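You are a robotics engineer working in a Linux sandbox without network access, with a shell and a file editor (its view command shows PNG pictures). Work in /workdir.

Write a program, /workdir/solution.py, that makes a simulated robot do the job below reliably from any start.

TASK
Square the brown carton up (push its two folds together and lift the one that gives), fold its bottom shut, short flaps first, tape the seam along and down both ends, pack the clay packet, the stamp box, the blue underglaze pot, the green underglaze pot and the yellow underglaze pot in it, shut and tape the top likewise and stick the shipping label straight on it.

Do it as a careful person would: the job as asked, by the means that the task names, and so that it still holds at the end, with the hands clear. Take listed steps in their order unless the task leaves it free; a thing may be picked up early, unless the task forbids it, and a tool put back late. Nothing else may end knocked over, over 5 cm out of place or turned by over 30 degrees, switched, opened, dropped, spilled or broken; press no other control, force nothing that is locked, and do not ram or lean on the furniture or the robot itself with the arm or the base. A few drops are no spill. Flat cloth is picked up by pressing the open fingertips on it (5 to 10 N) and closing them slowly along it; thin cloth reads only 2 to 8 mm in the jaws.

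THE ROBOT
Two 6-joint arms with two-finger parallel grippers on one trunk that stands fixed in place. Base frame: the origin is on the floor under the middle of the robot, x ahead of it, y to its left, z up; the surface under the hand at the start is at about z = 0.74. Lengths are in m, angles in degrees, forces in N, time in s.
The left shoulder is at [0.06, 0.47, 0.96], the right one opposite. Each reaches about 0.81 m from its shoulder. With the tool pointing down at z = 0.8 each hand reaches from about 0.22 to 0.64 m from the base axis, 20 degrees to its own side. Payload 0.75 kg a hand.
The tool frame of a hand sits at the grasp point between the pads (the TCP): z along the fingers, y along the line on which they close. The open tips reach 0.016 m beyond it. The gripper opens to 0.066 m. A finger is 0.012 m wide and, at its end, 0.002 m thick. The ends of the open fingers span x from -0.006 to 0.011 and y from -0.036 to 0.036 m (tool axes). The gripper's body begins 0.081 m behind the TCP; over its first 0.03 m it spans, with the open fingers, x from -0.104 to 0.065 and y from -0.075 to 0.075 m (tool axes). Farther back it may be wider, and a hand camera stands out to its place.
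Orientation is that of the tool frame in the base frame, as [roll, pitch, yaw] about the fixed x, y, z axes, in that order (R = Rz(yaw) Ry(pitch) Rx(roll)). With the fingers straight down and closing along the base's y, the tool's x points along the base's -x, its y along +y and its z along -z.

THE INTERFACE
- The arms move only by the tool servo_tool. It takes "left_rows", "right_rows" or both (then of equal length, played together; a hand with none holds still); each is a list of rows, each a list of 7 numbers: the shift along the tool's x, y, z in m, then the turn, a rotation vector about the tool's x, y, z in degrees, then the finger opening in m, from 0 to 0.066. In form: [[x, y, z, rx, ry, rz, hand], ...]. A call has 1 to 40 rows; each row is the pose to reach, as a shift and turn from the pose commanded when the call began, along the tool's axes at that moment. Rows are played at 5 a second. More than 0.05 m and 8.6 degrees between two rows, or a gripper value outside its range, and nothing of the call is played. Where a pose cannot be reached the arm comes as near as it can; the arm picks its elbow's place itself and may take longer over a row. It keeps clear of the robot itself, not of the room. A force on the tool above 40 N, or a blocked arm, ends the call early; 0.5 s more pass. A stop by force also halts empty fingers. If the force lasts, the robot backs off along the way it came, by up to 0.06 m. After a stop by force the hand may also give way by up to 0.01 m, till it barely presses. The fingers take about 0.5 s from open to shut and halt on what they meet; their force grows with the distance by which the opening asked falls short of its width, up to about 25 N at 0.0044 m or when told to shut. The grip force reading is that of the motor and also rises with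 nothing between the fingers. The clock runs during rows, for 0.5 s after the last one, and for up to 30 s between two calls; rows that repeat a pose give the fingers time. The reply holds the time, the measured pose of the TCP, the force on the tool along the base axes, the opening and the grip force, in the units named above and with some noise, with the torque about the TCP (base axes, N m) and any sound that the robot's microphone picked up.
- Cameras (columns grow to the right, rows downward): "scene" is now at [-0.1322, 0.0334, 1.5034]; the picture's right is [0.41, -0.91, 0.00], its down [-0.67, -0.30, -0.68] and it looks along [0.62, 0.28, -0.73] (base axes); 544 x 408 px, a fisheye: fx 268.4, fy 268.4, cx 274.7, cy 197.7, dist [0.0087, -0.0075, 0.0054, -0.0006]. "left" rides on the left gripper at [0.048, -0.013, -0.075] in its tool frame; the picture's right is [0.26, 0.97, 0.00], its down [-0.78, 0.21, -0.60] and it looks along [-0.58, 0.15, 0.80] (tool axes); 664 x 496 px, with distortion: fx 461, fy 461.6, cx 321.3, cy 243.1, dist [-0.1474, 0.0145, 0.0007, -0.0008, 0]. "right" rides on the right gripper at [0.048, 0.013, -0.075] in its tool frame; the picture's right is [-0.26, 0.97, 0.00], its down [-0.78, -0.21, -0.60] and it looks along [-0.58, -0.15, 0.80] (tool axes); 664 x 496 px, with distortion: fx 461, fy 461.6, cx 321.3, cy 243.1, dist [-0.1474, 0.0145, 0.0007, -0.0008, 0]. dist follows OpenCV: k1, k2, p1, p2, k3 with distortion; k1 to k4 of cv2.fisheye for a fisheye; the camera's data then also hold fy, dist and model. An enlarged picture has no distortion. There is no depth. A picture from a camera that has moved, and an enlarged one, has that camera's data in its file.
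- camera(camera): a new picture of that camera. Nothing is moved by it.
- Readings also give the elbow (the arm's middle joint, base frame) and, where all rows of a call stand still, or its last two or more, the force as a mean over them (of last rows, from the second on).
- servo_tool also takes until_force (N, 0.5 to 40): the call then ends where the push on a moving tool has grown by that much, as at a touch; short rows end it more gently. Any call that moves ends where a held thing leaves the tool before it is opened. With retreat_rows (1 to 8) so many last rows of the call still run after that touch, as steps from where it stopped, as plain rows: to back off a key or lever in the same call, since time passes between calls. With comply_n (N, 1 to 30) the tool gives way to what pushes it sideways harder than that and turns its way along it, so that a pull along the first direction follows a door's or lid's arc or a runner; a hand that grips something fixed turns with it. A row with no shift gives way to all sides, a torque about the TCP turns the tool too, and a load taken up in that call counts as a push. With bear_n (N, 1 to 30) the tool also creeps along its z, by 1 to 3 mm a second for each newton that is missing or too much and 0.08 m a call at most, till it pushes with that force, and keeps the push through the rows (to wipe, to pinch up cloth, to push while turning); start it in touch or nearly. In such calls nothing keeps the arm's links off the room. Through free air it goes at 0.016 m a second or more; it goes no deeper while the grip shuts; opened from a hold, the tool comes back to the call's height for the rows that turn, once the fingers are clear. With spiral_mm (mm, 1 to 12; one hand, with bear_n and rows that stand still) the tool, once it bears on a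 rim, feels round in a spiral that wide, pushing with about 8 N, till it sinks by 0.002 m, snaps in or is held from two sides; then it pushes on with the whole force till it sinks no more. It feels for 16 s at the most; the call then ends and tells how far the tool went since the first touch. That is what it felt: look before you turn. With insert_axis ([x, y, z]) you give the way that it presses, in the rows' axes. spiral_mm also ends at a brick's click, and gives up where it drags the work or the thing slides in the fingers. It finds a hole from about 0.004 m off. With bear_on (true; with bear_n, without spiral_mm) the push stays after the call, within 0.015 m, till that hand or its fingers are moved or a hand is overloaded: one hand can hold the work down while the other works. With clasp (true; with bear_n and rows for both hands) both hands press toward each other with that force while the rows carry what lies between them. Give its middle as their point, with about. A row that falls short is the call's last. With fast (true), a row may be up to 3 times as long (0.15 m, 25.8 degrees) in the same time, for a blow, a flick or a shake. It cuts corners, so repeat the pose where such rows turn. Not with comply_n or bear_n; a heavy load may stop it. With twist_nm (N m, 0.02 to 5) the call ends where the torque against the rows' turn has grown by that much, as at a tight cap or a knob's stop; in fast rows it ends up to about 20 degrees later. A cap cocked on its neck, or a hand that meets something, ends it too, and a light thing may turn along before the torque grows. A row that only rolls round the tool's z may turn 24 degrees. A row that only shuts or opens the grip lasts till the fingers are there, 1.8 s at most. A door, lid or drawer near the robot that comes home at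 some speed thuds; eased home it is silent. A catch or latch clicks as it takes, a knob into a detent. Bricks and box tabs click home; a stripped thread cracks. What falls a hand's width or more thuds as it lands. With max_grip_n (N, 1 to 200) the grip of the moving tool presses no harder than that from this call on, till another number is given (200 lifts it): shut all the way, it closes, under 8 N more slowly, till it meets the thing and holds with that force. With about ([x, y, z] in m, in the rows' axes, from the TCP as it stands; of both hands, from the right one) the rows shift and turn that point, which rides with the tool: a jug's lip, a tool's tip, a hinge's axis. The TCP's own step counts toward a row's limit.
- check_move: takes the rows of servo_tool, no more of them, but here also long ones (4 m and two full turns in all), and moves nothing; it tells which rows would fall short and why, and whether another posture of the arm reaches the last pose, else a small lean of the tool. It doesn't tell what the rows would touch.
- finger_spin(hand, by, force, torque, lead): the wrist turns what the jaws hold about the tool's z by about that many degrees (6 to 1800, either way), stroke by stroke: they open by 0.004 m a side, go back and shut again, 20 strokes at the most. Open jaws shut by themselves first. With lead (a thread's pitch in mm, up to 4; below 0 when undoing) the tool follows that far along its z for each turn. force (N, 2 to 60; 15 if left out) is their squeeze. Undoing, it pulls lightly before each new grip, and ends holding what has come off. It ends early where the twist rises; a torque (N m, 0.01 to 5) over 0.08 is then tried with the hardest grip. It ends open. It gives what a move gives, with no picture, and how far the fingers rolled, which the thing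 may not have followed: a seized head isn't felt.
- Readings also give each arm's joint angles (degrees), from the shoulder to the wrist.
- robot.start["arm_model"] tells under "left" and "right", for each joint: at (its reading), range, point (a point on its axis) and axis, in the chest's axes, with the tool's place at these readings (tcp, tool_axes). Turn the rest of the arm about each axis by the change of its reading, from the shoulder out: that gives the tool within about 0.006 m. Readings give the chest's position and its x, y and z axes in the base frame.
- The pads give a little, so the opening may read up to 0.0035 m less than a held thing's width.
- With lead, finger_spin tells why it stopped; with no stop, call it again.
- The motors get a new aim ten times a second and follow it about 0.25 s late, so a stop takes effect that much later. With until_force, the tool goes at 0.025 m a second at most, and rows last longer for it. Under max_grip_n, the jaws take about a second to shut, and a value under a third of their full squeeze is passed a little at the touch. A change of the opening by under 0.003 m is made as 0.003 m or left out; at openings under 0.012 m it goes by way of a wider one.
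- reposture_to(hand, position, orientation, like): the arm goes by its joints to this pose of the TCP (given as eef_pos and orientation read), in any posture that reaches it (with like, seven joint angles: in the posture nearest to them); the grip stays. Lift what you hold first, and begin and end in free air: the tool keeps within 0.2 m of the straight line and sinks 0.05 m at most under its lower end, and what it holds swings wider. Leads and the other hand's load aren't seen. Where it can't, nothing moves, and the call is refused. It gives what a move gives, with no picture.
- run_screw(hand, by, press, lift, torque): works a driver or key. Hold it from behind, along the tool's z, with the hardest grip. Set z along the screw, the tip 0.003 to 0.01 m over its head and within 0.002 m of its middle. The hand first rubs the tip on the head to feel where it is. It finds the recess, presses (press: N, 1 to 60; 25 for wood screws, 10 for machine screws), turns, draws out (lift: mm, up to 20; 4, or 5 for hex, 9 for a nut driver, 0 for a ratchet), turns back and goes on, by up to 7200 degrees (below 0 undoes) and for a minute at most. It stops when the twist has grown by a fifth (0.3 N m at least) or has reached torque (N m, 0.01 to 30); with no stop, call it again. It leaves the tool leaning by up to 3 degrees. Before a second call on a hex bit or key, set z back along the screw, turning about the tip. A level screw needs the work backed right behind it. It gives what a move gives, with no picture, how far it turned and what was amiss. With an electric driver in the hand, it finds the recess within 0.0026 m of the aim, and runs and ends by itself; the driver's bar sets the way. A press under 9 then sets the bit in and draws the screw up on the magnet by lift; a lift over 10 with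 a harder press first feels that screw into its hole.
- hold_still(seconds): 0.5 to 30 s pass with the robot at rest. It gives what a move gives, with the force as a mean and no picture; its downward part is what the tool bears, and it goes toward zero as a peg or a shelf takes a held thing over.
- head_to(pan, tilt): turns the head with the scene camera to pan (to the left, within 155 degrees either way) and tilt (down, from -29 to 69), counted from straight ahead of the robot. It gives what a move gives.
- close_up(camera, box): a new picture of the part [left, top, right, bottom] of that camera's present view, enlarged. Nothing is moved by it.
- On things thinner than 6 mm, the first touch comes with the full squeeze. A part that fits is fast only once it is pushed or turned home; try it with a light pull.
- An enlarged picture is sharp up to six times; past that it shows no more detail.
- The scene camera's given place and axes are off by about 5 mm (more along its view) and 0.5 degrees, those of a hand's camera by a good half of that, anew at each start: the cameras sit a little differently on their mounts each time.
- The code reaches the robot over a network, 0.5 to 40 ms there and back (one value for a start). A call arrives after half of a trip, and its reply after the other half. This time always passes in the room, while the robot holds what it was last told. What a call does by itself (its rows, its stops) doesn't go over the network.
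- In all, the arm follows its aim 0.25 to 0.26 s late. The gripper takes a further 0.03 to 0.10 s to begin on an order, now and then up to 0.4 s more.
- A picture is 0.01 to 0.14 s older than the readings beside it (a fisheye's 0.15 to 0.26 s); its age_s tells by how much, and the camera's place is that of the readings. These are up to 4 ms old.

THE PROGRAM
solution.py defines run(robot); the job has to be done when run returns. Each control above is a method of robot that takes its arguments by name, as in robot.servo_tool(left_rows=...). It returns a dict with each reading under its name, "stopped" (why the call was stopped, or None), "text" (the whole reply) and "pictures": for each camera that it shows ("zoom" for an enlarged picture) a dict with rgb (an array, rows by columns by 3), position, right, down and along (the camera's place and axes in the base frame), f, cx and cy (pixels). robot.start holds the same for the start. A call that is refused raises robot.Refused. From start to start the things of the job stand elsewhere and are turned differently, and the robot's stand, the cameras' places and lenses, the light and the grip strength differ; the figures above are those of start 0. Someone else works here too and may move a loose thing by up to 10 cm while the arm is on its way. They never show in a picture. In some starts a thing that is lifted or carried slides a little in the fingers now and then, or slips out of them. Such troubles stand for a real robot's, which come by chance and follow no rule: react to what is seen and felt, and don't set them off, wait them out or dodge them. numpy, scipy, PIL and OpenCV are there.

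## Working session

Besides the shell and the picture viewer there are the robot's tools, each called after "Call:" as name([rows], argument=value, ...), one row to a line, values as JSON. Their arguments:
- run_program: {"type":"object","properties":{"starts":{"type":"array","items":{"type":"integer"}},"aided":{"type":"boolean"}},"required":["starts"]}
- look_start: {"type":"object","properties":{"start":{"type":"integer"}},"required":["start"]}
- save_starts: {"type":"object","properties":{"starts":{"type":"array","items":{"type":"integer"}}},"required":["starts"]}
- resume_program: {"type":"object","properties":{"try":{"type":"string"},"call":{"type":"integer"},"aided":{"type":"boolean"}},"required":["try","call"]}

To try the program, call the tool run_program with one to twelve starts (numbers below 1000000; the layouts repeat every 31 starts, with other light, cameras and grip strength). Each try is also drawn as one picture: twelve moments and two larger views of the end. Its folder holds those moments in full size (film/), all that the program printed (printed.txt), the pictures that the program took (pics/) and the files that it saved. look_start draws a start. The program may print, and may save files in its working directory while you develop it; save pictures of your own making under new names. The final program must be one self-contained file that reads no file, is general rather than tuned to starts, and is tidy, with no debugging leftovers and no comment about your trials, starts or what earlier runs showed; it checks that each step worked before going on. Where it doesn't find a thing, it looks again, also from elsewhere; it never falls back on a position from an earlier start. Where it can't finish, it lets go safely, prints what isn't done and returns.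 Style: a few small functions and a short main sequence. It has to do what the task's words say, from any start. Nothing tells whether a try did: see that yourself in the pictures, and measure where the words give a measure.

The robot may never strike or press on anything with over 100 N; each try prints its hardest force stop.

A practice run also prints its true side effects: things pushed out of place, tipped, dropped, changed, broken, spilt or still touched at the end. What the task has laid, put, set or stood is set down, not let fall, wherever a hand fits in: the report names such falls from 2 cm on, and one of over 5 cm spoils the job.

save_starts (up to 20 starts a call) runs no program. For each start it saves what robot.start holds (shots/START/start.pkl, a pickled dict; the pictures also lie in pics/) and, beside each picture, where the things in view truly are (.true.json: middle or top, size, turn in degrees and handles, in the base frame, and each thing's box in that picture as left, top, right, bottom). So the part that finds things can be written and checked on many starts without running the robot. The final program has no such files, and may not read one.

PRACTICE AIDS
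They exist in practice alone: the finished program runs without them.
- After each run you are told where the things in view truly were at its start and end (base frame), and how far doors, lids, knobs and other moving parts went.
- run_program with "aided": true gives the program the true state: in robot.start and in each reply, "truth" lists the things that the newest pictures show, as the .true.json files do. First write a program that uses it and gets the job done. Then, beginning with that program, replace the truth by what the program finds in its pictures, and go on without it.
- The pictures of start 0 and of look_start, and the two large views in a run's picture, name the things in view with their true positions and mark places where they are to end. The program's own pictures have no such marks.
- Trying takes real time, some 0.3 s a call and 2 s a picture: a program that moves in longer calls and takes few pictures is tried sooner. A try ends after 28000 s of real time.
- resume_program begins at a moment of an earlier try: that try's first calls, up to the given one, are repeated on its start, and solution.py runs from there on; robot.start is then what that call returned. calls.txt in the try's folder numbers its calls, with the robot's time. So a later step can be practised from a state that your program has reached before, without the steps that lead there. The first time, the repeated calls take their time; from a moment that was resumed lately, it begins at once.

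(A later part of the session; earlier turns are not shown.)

View /workdir/tmp/m.png

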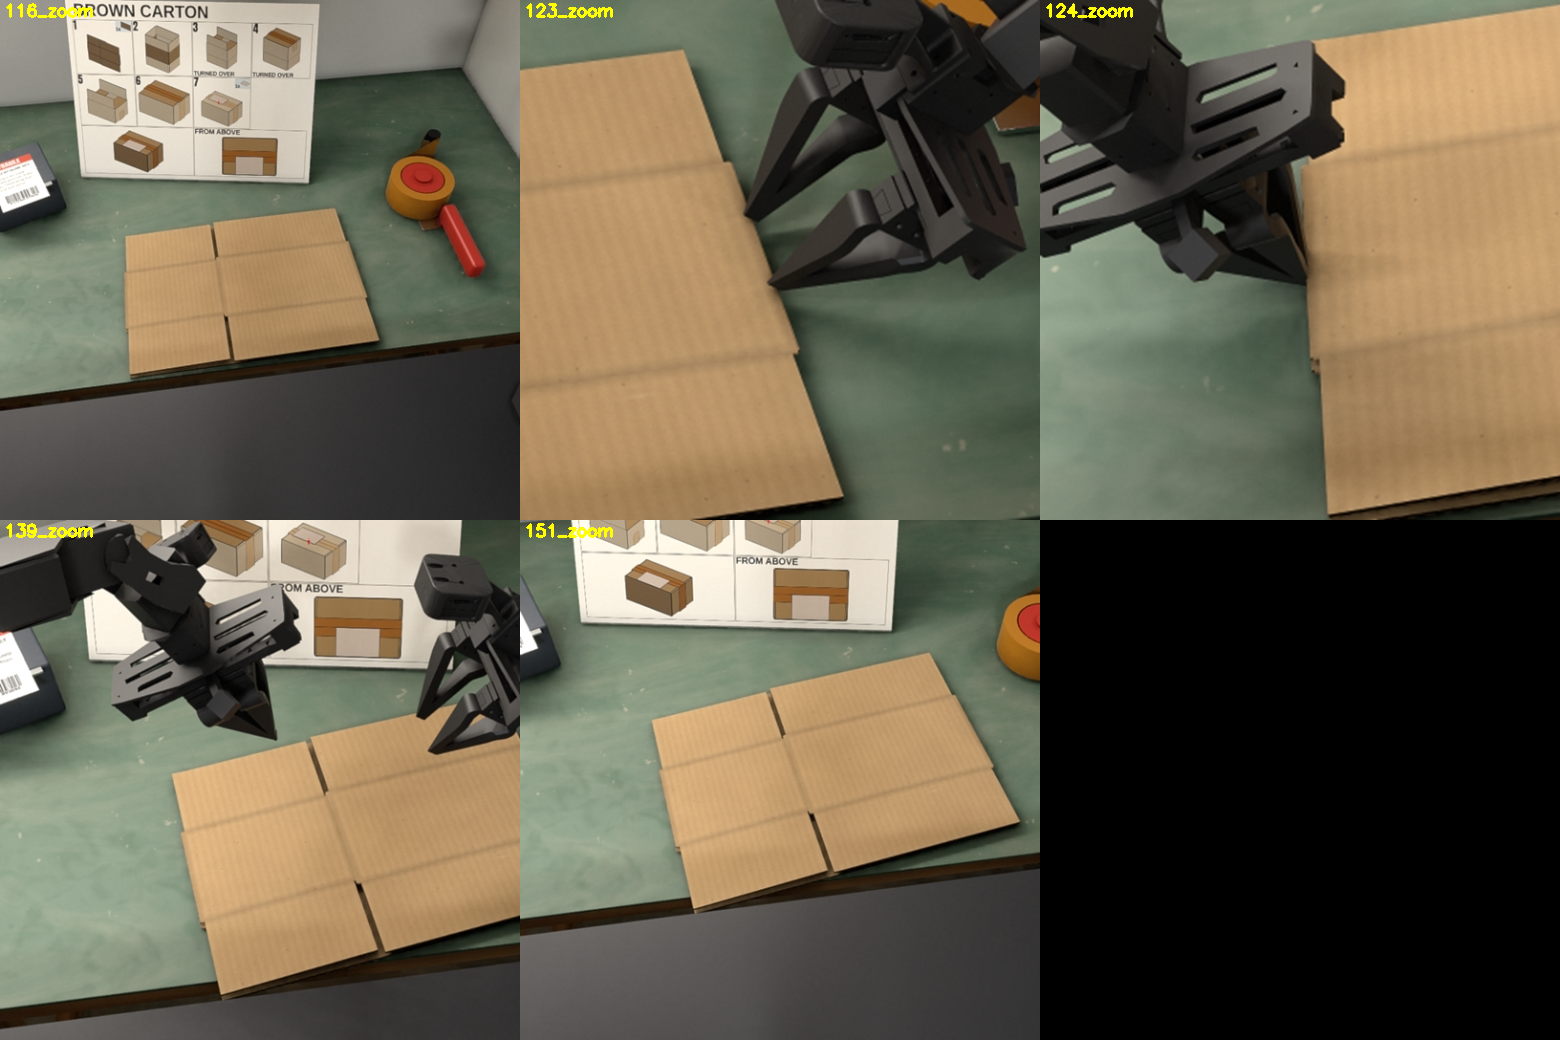

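```bash
cd /workdir; ls; ls dev; wc -l dev/p?_*.py dev/dbg.py; cat dev/b.sh; cat dev/p0_base.py
```

```text
__pycache__
dev
pics
runs
shots
solution.py
start0
tmp
all.py
b.sh
dbg.py
e1.py
e10.py
e11.py
e12.py
e13.py
e14.py
e15.py
e16.py
e17.py
e18.py
e19.py
e2.py
e3.py
e4.py
e5.py
e6.py
e7.py
e8.py
e9.py
gunlib.py
k.sh
l.sh
lib.py
m.py
mock.py
mockx.py
old
p0_base.py
p1_sight.py
p2_flat.py
p2_moves.py
p3_flaps.py
p4_tape.py
p5_items.py
x10.py
x10_ok.py
  345 dev/p0_base.py
  309 dev/p1_sight.py
  134 dev/p2_flat.py
   78 dev/p2_moves.py
   68 dev/p3_flaps.py
  167 dev/p4_tape.py
  175 dev/p5_items.py
  119 dev/dbg.py
 1395 total
#!/bin/bash
# b.sh NAME [RUN CALL]
cd /workdir; cat dev/p?_*.py dev/dbg.py > dev/all.py; cat dev/all.py dev/$1.py > solution.py
if [ -n "$2" ]; then python3 - "$2" "$3" <<'PY'
import sys,glob,pickle
sys.path.insert(0,'/workdir/dev')
d=sorted(glob.glob(f'/workdir/runs/{sys.argv[1]}*'))[0]
f=open(d+'/state.pkl','rb'); st=[]
while True:
    try: st.append(pickle.load(f))
    except EOFError: break
st=[x for x in st if x['n']==int(sys.argv[2])][-1]
open('/workdir/solution.py','a').write(f'\nRESUME = {pickle.dumps(st)!r}\n'); print(d)
PY
fi
python3 -m py_compile solution.py
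from collections import namedtuple
from itertools import chain, product

import cv2
import numpy as np
from scipy.optimize import least_squares
from scipy.spatial.transform import Rotation

TABLE = 0.74
X, Y, Z = np.eye(3)
ZERO = np.zeros(3)


class Failure(Exception):
    """A step did not work."""


# ---------------------------------------------------------------- geometry

def vec(*values):
    return np.array(values, float)


def norm(v):
    return float(np.linalg.norm(v))


def unit(v):
    return np.asarray(v, float) / norm(v)


def cos(degrees):
    return np.cos(np.radians(degrees))


def sin(degrees):
    return np.sin(np.radians(degrees))


def wrap(degrees, period=360):
    return (degrees + period / 2) % period - period / 2


def heading(degrees):
    return vec(cos(degrees), sin(degrees), 0)


def azimuth(v):
    return float(np.degrees(np.arctan2(v[1], v[0])))


def level(p, z=0.0):
    return vec(p[0], p[1], z)


def turned(rotvec):
    return Rotation.from_rotvec(rotvec, degrees=True).as_matrix()


def rot(axis, degrees):
    return turned(unit(axis) * degrees)


def rotvec(R):
    return Rotation.from_matrix(R).as_rotvec(degrees=True)


def frame(z, y=None, x=None):
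    """Tool axes with the fingers along z, and y or x as near as can be to the one given."""
    z = unit(z)
    y = unit(np.cross(z, x) if y is None else y - np.dot(y, z) * z)
    return np.column_stack([np.cross(y, z), y, z])


def sloped(direction, degrees):
    """A level direction, tipped down."""
    return direction * cos(degrees) - Z * sin(degrees)


DOWN = frame(-Z, Y)


# ---------------------------------------------------------------- arms

UPPER_ARM, FOREARM, HAND, BEND = 0.3058, 0.3, 0.1997, 11.27
TIP, OPEN, REACH = 0.016, 0.066, 0.58
JOINT_RANGE = np.array([[-172, 172], [-100, 68], [5, 175], [-172, 172], [-102, 124], [-172, 172]])
STIFFNESS = vec(75, 230, 160, 100, 170, 12)
FRICTION = vec(0.25, 0.5, 0.38, 0.14, 0.12, 0.38)
SAG = vec(0, 0.4, 0.1, 0, 0, 0)

# A waypoint: place, axes, opening, and the force that the hand is to exert. None keeps what was.
Way = namedtuple('Way', 'p R grip push', defaults=(None,) * 4)


class Arm:
    """The readings, the aim and the kinematics of one arm."""

    def __init__(self, side, reply):
        self.side, self.sign = side, 1 if side == 'left' else -1
        self.shoulder = vec(0.06, 0.47 * self.sign, 0.96)
        self.hold(0, ZERO, ZERO)
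        self.read(reply)
        self.aim_here(min(self.width, OPEN))

    def read(self, reply):
        key = self.side + '_'
        if key + 'eef_pos' in reply:
            self.p = np.array(reply[key + 'eef_pos'])
            self.R = Rotation.from_euler('xyz', reply[key + 'orientation'], degrees=True).as_matrix()
            self.force = np.array(reply[key + 'contact_force'])
            self.width = reply[key + 'width']
            self.q = np.array(reply[key + 'joint angles'])[[0, 1, 3, 4, 5, 6]]

    def hold(self, weight, middle, lever):
        """The weight in the hand, its middle and the point that pushes (tool axes)."""
        self.weight, self.middle, self.lever = weight, middle, lever

    def aim_here(self, grip):
        self.goal = Way(self.p, self.R, grip, ZERO)
        self.command = (self.p, self.R)
        self.goal_q, self.slack = self.q, np.zeros(6)

    def chain(self, q):
        """The tool's place and axes, the joints' axes and a point on each."""
        base = rot(Z, -self.sign * q[0])
        elbow = self.shoulder + base @ rot(Y, q[1] + BEND) @ Z * UPPER_ARM
        fore = base @ rot(Y, q[1] + q[2])
        wrist = elbow + fore @ Z * FOREARM
        roll = fore @ rot(Z, -self.sign * q[3])
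        R = roll @ rot(Y, q[4]) @ rot(Z, -self.sign * q[5])
        axes = [-self.sign * Z, base @ Y, base @ Y, -self.sign * fore @ Z, roll @ Y, -self.sign * R @ Z]
        return wrist + R @ Z * HAND, R, np.array(axes), np.array([self.shoulder] * 2 + [elbow] + [wrist] * 3)

    def solve(self, p, R, near=None):
        """Joint angles for a pose (those nearest to near, else with the wrist bent down), or None."""
        w = p - R @ Z * HAND - self.shoulder
        d = norm(w)
        if not 0.1 < d < UPPER_ARM + FOREARM - 0.003:
            return None
        lean = np.degrees(np.arctan2(norm(w[:2]), w[2]))
        upper = lean - np.degrees(np.arccos((UPPER_ARM ** 2 + d * d - FOREARM ** 2) / (2 * UPPER_ARM * d))) - BEND
        fore = lean + np.degrees(np.arccos((FOREARM ** 2 + d * d - UPPER_ARM ** 2) / (2 * FOREARM * d)))
        M = (rot(Z, azimuth(w)) @ rot(Y, fore)).T @ R
        found = []
        for s in (1, -1):
            q = vec(-self.sign * azimuth(w), upper, fore - upper, -self.sign * azimuth(s * M[:, 2]),
                    s * np.degrees(np.arccos(np.clip(M[2, 2], -1, 1))), -self.sign * azimuth(s * M[2] * (-1, 1, 1)))
            if np.all((q > JOINT_RANGE[:, 0]) & (q < JOINT_RANGE[:, 1])):
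                found.append(q)
        if near is not None:
            found.sort(key=lambda q: norm(q - near))
        return found[0] if found else None

    def compensate(self, way):
        """The pose to command so that the soft joints come to rest at way and exert its push."""
        q = self.solve(way.p, way.R, self.goal_q)
        if q is None:
            return way.p, way.R
        self.slack = np.clip(self.slack + (q - self.goal_q) * 4, -FRICTION, FRICTION)
        self.goal_q = q
        _, _, axes, points = self.chain(q)
        torque = sum(np.sum(axes * np.cross(way.p + way.R @ at - points, force), axis=1)
                     for at, force in ((self.lever, way.push), (self.middle, Z * self.weight)))
        return self.chain(q + self.slack - SAG + np.degrees(torque / STIFFNESS))[:2]

    def trim(self, gain=0.8):
        """Take what the free arm misses its goal by as an offset of the command."""
        p, R = self.command
        self.command = (p + gain * (self.p - self.goal.p), turned(gain * rotvec(self.R @ self.goal.R.T)) @ R)

    def tip(self):
        return self.p + self.R @ Z * TIP

    def reaches(self, way):
        """Whether the arm gets there at ease, with its wrist bent down."""
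        if not 0.2 < norm(way.p - way.R @ Z * HAND - self.shoulder) < 0.594:
            return False
        q = self.solve(way.p, way.R)
        return q is not None and q[1] < 66.5 and 15 < q[4] < 118 and abs(q[5]) < 150

    def touch(self, point, R, grip=None, push=None):
        """The waypoint with the fingertips at point; the hand leans from R as far as its reach needs."""
        axis = np.cross(R @ Z, point - self.shoulder)
        for lean in range(45):
            leant = rot(axis, lean) @ R
            wrist = point - leant @ Z * (HAND + TIP) - self.shoulder
            if norm(wrist) < REACH + min(0, 0.15 * (wrist[2] + 0.03)):
                break
        return Way(point - leant @ Z * TIP, leant, grip, push)


def between(a, b, t):
    return Way(a.p + (b.p - a.p) * t, turned(rotvec(b.R @ a.R.T) * t) @ a.R, b.grip, a.push + (b.push - a.push) * t)


def at_tip(point, R, grip=None, push=None, across=0.0):
    """The waypoint that puts the fingertips (or the point across from their middle) at point."""
    return Way(point - R @ vec(0, across, TIP), R, grip, push)


class Robot:
    """Both arms and the cameras."""

    def __init__(self, api):
        self.api = api
        self.left, self.right = Arm('left', api.start), Arm('right', api.start)
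        self.arms = (self.left, self.right)
        self.scene, self.correction, self.heard = None, None, []

    def call(self, name, **arguments):
        reply = getattr(self.api, name)(**arguments)
        for arm in self.arms:
            arm.read(reply)
        self.heard += [sound for line in reply['text'].splitlines() if line.startswith('heard:') for sound in line[6:].replace(',', ' ').split()]
        return reply

    def move(self, paths, speed=0.08, turn=30, **options):
        """Play {arm: waypoints} together, waypoint by waypoint. False if the arms were stopped."""
        paths = {arm: [path] if isinstance(path, Way) else list(path) for arm, path in paths.items()}
        steps, last = [], {arm: arm.goal for arm in paths}
        for i in range(max(map(len, paths.values()))):
            ends = {arm: Way(*(old if new is None else new for new, old in zip(path[min(i, len(path) - 1)], last[arm])))
                    for arm, path in paths.items()}
            seconds = max(max(norm(ends[a].p - last[a].p) / speed, norm(rotvec(ends[a].R @ last[a].R.T)) / turn,
                              norm(ends[a].push - last[a].push) / 15) for a in paths)
            count = max(1, int(np.ceil(seconds * 5 - 1e-6)))
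            steps += [{a: between(last[a], ends[a], (k + 1) / count) for a in paths} for k in range(count)]
            last = ends
        while steps:
            part, steps = steps[:34], steps[34:]
            stopped = self.play(part, options)
            if stopped and ('held thing' not in stopped or any(arm.weight for arm in paths)):
                return False
            if stopped:
                steps = part[np.argmin([sum(norm(step[arm].p - arm.p) for arm in paths) for step in part]) + 1:] + steps
        return True

    def play(self, steps, options):
        tracks = {arm: [(*arm.compensate(step[arm]), step[arm].grip) for step in steps] for arm in steps[0]}
        gap = max(max(norm(t[0][0] - a.command[0]) / 0.045, norm(rotvec(t[0][1] @ a.command[1].T)) / 8)
                  for a, t in tracks.items())
        rows = {}
        for arm, track in tracks.items():
            p0, R0 = arm.command
            first = [(*between(Way(p0, R0, 0, ZERO), Way(*track[0][:2], 0, ZERO), k / np.ceil(gap))[:2], track[0][2])
                     for k in range(1, int(np.ceil(gap)))]
            rows[arm.side + '_rows'] = [[*map(float, R0.T @ (p - p0)), *map(float, rotvec(R0.T @ R)), float(grip)]
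                                        for p, R, grip in first + track]
        reply = self.call('servo_tool', **rows, **options)
        for arm, track in tracks.items():
            arm.goal, arm.command = steps[-1][arm], track[-1][:2]
            if reply['stopped']:
                arm.aim_here(arm.goal.grip)
        return reply['stopped']

    def fly(self, paths, speed=0.17, turn=36):
        """A move through free air."""
        if not self.move(paths, speed, turn):
            raise Failure('an arm met something on its way')
        for arm in paths:
            arm.trim()

    def swing(self, goals, speed=0.17):
        """Go to {arm: waypoint} by the joints."""
        ends = {arm: arm.solve(way.p, way.R) for arm, way in goals.items()}
        if any(q is None for q in ends.values()):
            raise Failure('a pose is out of reach')
        poses = {arm: [arm.chain(arm.goal_q + (q - arm.goal_q) * t)[:2] for t in np.linspace(0, 1, 201)]
                 for arm, q in ends.items()}
        pace = np.max([[max(norm(b[0] - a[0]) / speed, norm(rotvec(b[1] @ a[1].T)) / 36) for a, b in zip(ps, ps[1:])]
                       for ps in poses.values()], axis=0).cumsum()
        marks = np.searchsorted(pace, np.linspace(0, pace[-1], int(pace[-1] * 5.5) + 2)[1:] - 1e-9) + 1
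        self.fly({arm: [Way(*ps[k], goals[arm].grip, goals[arm].push) for k in marks] for arm, ps in poses.items()},
                 speed * 1.1, 39)

    def look(self, pan=-8, tilt=52):
        """Turn the head, and check its camera on the base plate."""
        self.call('head_to', pan=pan, tilt=tilt)
        picture = self.call('camera', camera='scene')['pictures']['scene']
        self.correction = calibration(picture)
        self.scene = corrected(picture, *self.correction)

    def picture(self, arm):
        return corrected(self.call('camera', camera=arm.side)['pictures'][arm.side], gains=self.correction[2])

    def zoom(self, point, radius):
        """An enlarged picture from the head's camera of what lies within radius of point."""
        u, v = project(self.scene, point)[0]
        half = radius / norm(point - self.scene['position']) * self.scene['f']
        height, width = self.scene['rgb'].shape[:2]
        box = [max(0, u - half), max(0, v - half), min(width - 1, u + half), min(height - 1, v + half)]
        return corrected(self.call('close_up', camera='scene', box=[int(b) for b in box])['pictures']['zoom'], *self.correction)

    def rest(self, *arms):
        """Take these arms up and out of the way."""
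        goals = {arm: Way(vec(0.3, 0.47 * arm.sign, 1.08), DOWN, OPEN, ZERO) for arm in arms}
        if all(norm(arm.goal.p - way.p) < 0.001 for arm, way in goals.items()):
            return
        low = [arm for arm in arms if arm.goal.p[2] < 1.0]
        if low:
            self.fly({arm: arm.touch(level(arm.tip(), min(1.02, arm.p[2] + 0.12)), arm.goal.R, None, ZERO) for arm in low})
        self.swing(goals)

    def find(self, name, finder, point, radius, free=()):
        """What finder makes of a picture round point; failing that, with the free arms away and the head turned."""
        for attempt in range(3):
            if attempt:
                if free:
                    self.rest(*free)
                self.look(-8 + 12 * (-1) ** attempt, 52 + 2 * attempt)
            found = finder(self.zoom(point, radius + 0.05 * attempt))
            if found:
                return found
        raise Failure(f'the {name} is not to be seen')


# ---------------------------------------------------------------- cameras

def lens(picture):
    matrix = np.array([[picture['f'], 0, picture['cx']], [0, picture.get('fy', picture['f']), picture['cy']], [0, 0, 1]])
    axes = np.array([picture['right'], picture['down'], picture['along']], float)
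    return matrix, np.array(picture.get('dist', np.zeros(5)), float), axes


def project(picture, points):
    matrix, dist, axes = lens(picture)
    q = (np.reshape(points, (-1, 3)) - picture['position']) @ axes.T
    flat = q[:, :2] / np.maximum(q[:, 2:], 1e-3)
    if picture.get('model') == 'fisheye':
        return cv2.fisheye.distortPoints(flat[:, None], matrix, dist)[:, 0]
    r2 = np.minimum(np.sum(flat ** 2, axis=1, keepdims=True), 2)
    return flat * (1 + dist[0] * r2 + dist[1] * r2 ** 2) * matrix.diagonal()[:2] + matrix[:2, 2]


def rays(picture, pixels):
    matrix, dist, axes = lens(picture)
    undistort = cv2.fisheye.undistortPoints if picture.get('model') == 'fisheye' else cv2.undistortPoints
    flat = undistort(np.array(pixels, float).reshape(-1, 1, 2), matrix, dist)[:, 0]
    return flat @ axes[:2] + axes[2]


def on_level(picture, pixels, z):
    d = rays(picture, pixels)
    return picture['position'] + d * ((z - picture['position'][2]) / d[:, 2:])
```

```bash
cd /workdir; cat dev/p2_flat.py; cat dev/p2_moves.py; cat dev/e19.py dev/e18.py
```

```text
# ---------------------------------------------------------------- the lying carton

def together(steps):
    return {arm: [step[arm] for step in steps] for arm in steps[0]}


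def on_flat(flat, spot):
    return level(flat.p + rot(Z, flat.yaw) @ spot, FLAT.points[0, 2])


def slide_flat(bot, flat, goal, spots):
    """Press the fingertips on {arm: spot of the carton} and slide it to goal."""
    def ways(share, force, rise=0.0):
        at = Place(flat.p + (goal.p - flat.p) * share, flat.yaw + (goal.yaw - flat.yaw) * share)
        return {arm: arm.touch(on_flat(at, spot) + Z * rise, frame(-Z, x=level(arm.shoulder - on_flat(at, spot))), 0.02, -Z * force)
                for arm, spot in spots.items()}

    bot.swing(ways(0, 0, 0.14))
    bot.fly(ways(0, 0, 0.025))
    bot.move(together([ways(share, 8) for share in np.linspace(0, 1, 9)]), 0.07)
    bot.fly(together([ways(1, 0), ways(1, 0, 0.14)]))


def bring_flat_in(bot, bench):
    """Slide the flat carton to where both hands reach its folds, clear of the feeder and the tape gun."""
    x = max(bench.near + 0.05, np.clip(bench.label.p[0] - 0.215, 0.335, max(0.38, bench.near + 0.07)))
    hub = bench.gun.p + rot(Z, bench.gun.yaw) @ HUB
    goal = Place(vec(x, max(-0.13, hub[1] + 0.34, bench.gun.p[1] + 0.29), TABLE), -90)
    for _ in range(5):
        bot.rest(*bot.arms)
        flat = bench.see_flat()
        log(bot.n, 'flat', mm(flat.p - goal.p), round(flat.yaw))
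        if abs(flat.p - goal.p)[0] < 0.015 and abs(flat.p - goal.p)[1] < 0.025 and abs(flat.yaw - goal.yaw) < 7:
            return

        def distance(arm, spot):
            return max(norm((on_flat(at, spot) - arm.shoulder)[:2]) for at in (flat, goal))

        spots = {arm: min((vec(-0.14 * arm.sign, y, 0) for y in (-0.08, 0, 0.08)), key=lambda spot: distance(arm, spot)) for arm in bot.arms}
        if distance(bot.left, spots[bot.left]) < 0.67:
            slide_flat(bot, flat, goal, spots)
        else:
            slide_flat(bot, flat, goal._replace(yaw=flat.yaw), {bot.right: ZERO})
    raise Failure('the flat carton cannot be slid into place')


def lift_fold(bot, tube):
    """The left fingers stop one fold while the right ones push the other toward it and up."""
    left, right = bot.arms
    u = heading(tube.yaw)
    pair = frame(sloped(-u, 52), x=-Z)

    def arc(angle):
        return (u * cos(angle) + Z * sin(angle)) * 0.147

    def ways(fold, other, slope, push=0, down=0):
        along = unit(other - fold)
        return {left: at_tip(fold, frame(sloped(u, slope), x=np.cross(u, Z)), 0, along * push - Z * down * 1.5),
                right: at_tip(other - pair @ X * 0.008, pair, 0.04, -along * push - Z * down * (other[2] < TABLE + 0.02))}

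    fold, other = tube.p - u * 0.113, tube.p + u * 0.116 + arc(tube.angle)
    bot.swing(ways(fold - u * 0.02 + Z * 0.12, other + u * 0.03 + Z * 0.12, 65))
    bot.fly(ways(fold - u * 0.02 + Z * 0.025, other + u * 0.03 + Z * 0.02, 65), 0.1)
    bot.move(ways(fold - u * 0.02 + Z * 0.003, other + u * 0.03, 65, 0, 3), 0.04)
    heights = left.tip()[2], (right.tip() + pair @ X * 0.008)[2]
    log('   down', left, right); bot.angles()
    bot.move(ways(level(fold, heights[0]), level(other, heights[1]), 65, 9, 3), 0.04)
    log('   touch', left, right); bot.angles()
    fold, other = (level(p + u * ((tip - p) @ u), z) for p, tip, z in zip((fold, other), (left.tip(), right.tip() + pair @ X * 0.008), heights))
    hinge = other - arc(tube.angle)
    if tube.angle < 8:
        bot.move(ways(fold, other, 65, 20, 3), 0.04)
        log('   push', left, right); bot.angles(); bot.zoom(other, .05); bot.zoom(fold, .05)
    steps = (6, 65, 20), (12, 65, 18), (25, 62, 11), (45, 58, 7), (62, 53, 5), (80, 47, 4)
    for angle, slope, push in steps:
        if angle > tube.angle + 3:
            bot.move(ways(fold, hinge + arc(angle), slope, push, 1.5), 0.05)
            log('  ', angle, left, right); bot.angles()

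    def tipped(tilt, wall, slope, push):
        return ways(fold + u * LENGTH - sloped(u, tilt) * LENGTH, hinge + arc(wall), slope, push)

    for pose in ((8, 80, 47, 3), (20, 78, 50, 3), (35, 76, 54, 3), (50, 74, 58, 4), (61, 74, 60, 5), (63, 74, 60, 10)):
        bot.move(tipped(*pose), 0.06)
        log('  ', pose, left, right); bot.angles()
    bot.zoom(tube.p + Z * .1, .22)
    bot.call('hold_still', seconds=6)
    for pose in ((55, 74, 60, 0), (35, 76, 54, 0), (15, 82, 50, 0), (0, 88, 46, 0)):
        bot.move(tipped(*pose), 0.06)
        log('  ', pose, left, right); bot.angles()
    bot.fly(ways(fold - u * 0.05 + Z * 0.005, hinge + arc(88) + u * 0.04, 46), 0.08)
    bot.fly({arm: Way(arm.goal.p + Z * 0.12 + u * -0.03 * arm.sign) for arm in bot.arms})


def open_carton(bot, bench):
    """Lift the fold till the carton stays open by itself."""
    tube = None
    for _ in range(4):
        if tube is None or tube.angle < 8:
            bring_flat_in(bot, bench)
            tube = Tube(bench.flat.p - heading(bench.flat.yaw) * WIDTH / 2, bench.flat.yaw, 2)
        lift_fold(bot, tube)
        bot.rest(*bot.arms)
        tube = bench.see_tube(tube)
        if tube.angle > 30:
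            return tube
    raise Failure('the carton does not open')


def stand_up(bot, tube, goal):
    """Pinch the upper bottom flap and tip the carton over its far end, so that it stands bottom up at goal."""
    right, depth, offset = bot.right, WIDTH * sin(tube.angle) + 0.005, WIDTH / 2 * cos(tube.angle)

    def way(edge, yaw, tilt, slope, grip=0, out=ZERO):
        ahead = heading(yaw + 90)
        hinge = edge - sloped(ahead, tilt) * 0.187 + sloped(ahead, tilt - 90) * depth
        return Way(hinge - sloped(ahead, slope) * 0.05 + out, frame(sloped(ahead, slope), x=heading(yaw)), grip)

    ahead, yaw = heading(tube.yaw + 90), azimuth(-goal.t)
    start, end = tube.p + heading(tube.yaw) * offset + ahead * 0.131, level(goal.top - goal.s * depth / 2, TABLE)
    before = way(start, tube.yaw, 0, 50, OPEN, -ahead * 0.055 - Z * 0.029)
    bot.swing({right: before._replace(p=before.p + Z * 0.1)})
    bot.fly({right: before}, 0.1)
    bot.move({right: [way(start, tube.yaw, 0, 50, grip, -ahead * back - Z * down) for grip, back, down in
                      ((OPEN, 0.012, 0.029), (0.045, 0.006, 0.018), (0.025, 0.003, 0.008), (0.012, 0, 0), (0, 0, 0), (0, 0, 0), (0, 0, 0))]}, 0.04)
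    log('   pinch', right); bot.angles()
    bot.move({right: [way(start, tube.yaw, 15, 52), way((start + end) / 2, (tube.yaw + yaw) / 2, 24, 54), way(end, yaw + 2, 26, 54), way(end, yaw, 27, 54)]})
    bot.angles()
    bot.move({right: [way(end, yaw, tilt, slope, 0, -Z * down) for tilt, slope, down in
                      ((35, 55, 0.007), (45, 58, 0.009), (60, 62, 0.009), (75, 66, 0.006), (90, 70, 0))]})
    bot.move({right: [Way(grip=0.04), Way()]})
    bot.fly({right: Way(right.goal.p - right.goal.R @ Z * 0.09)})


# ---------------------------------------------------------------- moving the upright carton

DIAGONAL, SLANT = 0.1383, 34.7
CLASP_DEPTH = 0.066


def along_short_flaps(bot, box, angle, radius, opening, lift=0):
    """Each hand along a short flap that leans outward by angle, the flap between its jaws."""
    ways = {}
    for arm in bot.arms:
        along = Z * cos(angle) + np.cross(Z, box.s) * arm.sign * sin(angle)
        aslant = 0.27 if arm is bot.right else 0
        ways[arm] = Way(box.top - Z * 0.004 + box.t * arm.sign * LENGTH / 2 + along * radius, frame(box.s * aslant - along, x=-box.s), opening, Z * lift)
    return ways


def only(arms, ways):
    return {arm: ways[arm] for arm in arms}


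def pinch_short_flaps(bot, arms, box, angle):
    bot.swing(only(arms, along_short_flaps(bot, box, angle, 0.14, OPEN)))
    bot.fly(only(arms, along_short_flaps(bot, box, angle, 0.055, OPEN)), 0.1)
    bot.move({arm: [Way(grip=grip) for grip in (0.045, 0.03, 0.02, 0.012, 0, 0, 0)] for arm in arms})


def bend_short_flaps(bot, box, start, end):
    bot.move(together([along_short_flaps(bot, box, angle, 0.055, 0) for angle in np.linspace(start, end, 6)]), 0.06)


def carry(bot, box, goal, angle, lift=0.5):
    """Move the carton, and shear it, by its pinched short flaps."""
    turns = [wrap(azimuth(b) - azimuth(a)) for a, b in zip(box[1:], goal[1:])]
    path = [Box(box.top + (goal.top - box.top) * k + Z * 0.003, rot(Z, turns[0] * k) @ box.t, rot(Z, turns[1] * k) @ box.s) for k in np.linspace(0, 1, 7)]
    bot.move(together([along_short_flaps(bot, at, angle, 0.055, 0, lift) for at in path] + [along_short_flaps(bot, goal, angle, 0.055, 0)]), 0.06)


def let_go_of_short_flaps(bot, arms, box, angle):
    bot.move(only(arms, together([along_short_flaps(bot, box, angle, radius, opening)
                                  for radius, opening in ((0.055, 0.02), (0.055, 0.04), (0.055, 0.06), (0.14, 0.06))])), 0.1)


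def skew(box):
    """By how much the short walls are turned from square."""
    return wrap(azimuth(box.s) - azimuth(box.t) + 90)


def square_up(bot, bench, box, goal):
    """Twist the standing carton by its short flaps beyond square, so that it springs back to square, and stand it at goal."""
    for beyond in (65, 75, 80, 80):
        pinch_short_flaps(bot, bot.arms, box, 12)
        log('   pinched', *bot.arms); bot.angles()
        if skew(box) < -3:
            twisted = box_at(goal.top + Y * 0.02, 110, beyond)
            carry(bot, box, twisted, 12)
            bot.angles(); bot.zoom(box.top, 0.25)
            bot.call('hold_still', seconds=8)
            bot.angles()
            box = twisted
        carry(bot, box, goal, 12)
        bot.angles()
        let_go_of_short_flaps(bot, bot.arms, goal, 12)
        box = bench.see_box(goal)
        if abs(skew(box)) < 3 and norm(box.top - goal.top) < 0.02 and norm(box.t - goal.t) < 0.08:
            return box
    raise Failure('the carton does not stay square')


def clasp(bot, centre, direction, roll, force=0, gap=0.0, tilt=6):
    """The open jaws astride two opposite corners; at roll 0 the cameras are up, at -180 down."""
    ways = {}
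    for arm in bot.arms:
        out = heading(direction) * arm.sign
        R = rot(np.cross(out, Z), tilt) @ rot(heading(direction), roll) @ frame(-out, x=Z)
        ways[arm] = at_tip(centre + out * (DIAGONAL - 0.02 + gap), R, 0.04, -out * force)
    return ways
def main(b):
    L,R=b.arms; b.quiet=True; B=b.bench
    tube=Tube(B.flat.p-heading(B.flat.yaw)*WIDTH/2,B.flat.yaw,2)
    lift_fold(b,tube); b.rest(L,R); B.see_tube(tube)
def main(b):
    L,R=b.arms; b.quiet=True
    B=b.bench=Bench(b)
    clear_the_table(b,B); b.rest(L); log(b.n,'parked',*[(k[:2],mm(v.p[:2]-B.see_good(k).p[:2])) for k,v in list(B.goods.items())])
    tube=open_carton(b,B); W=B.station(BOTTOM_UP); goal=box_at(W.top+Y*.03,132)
    stand_up(b,tube,goal); box=B.see_box(box_at(goal.top,132,tube.angle-90))
    box=square_up(b,B,box,W)
```

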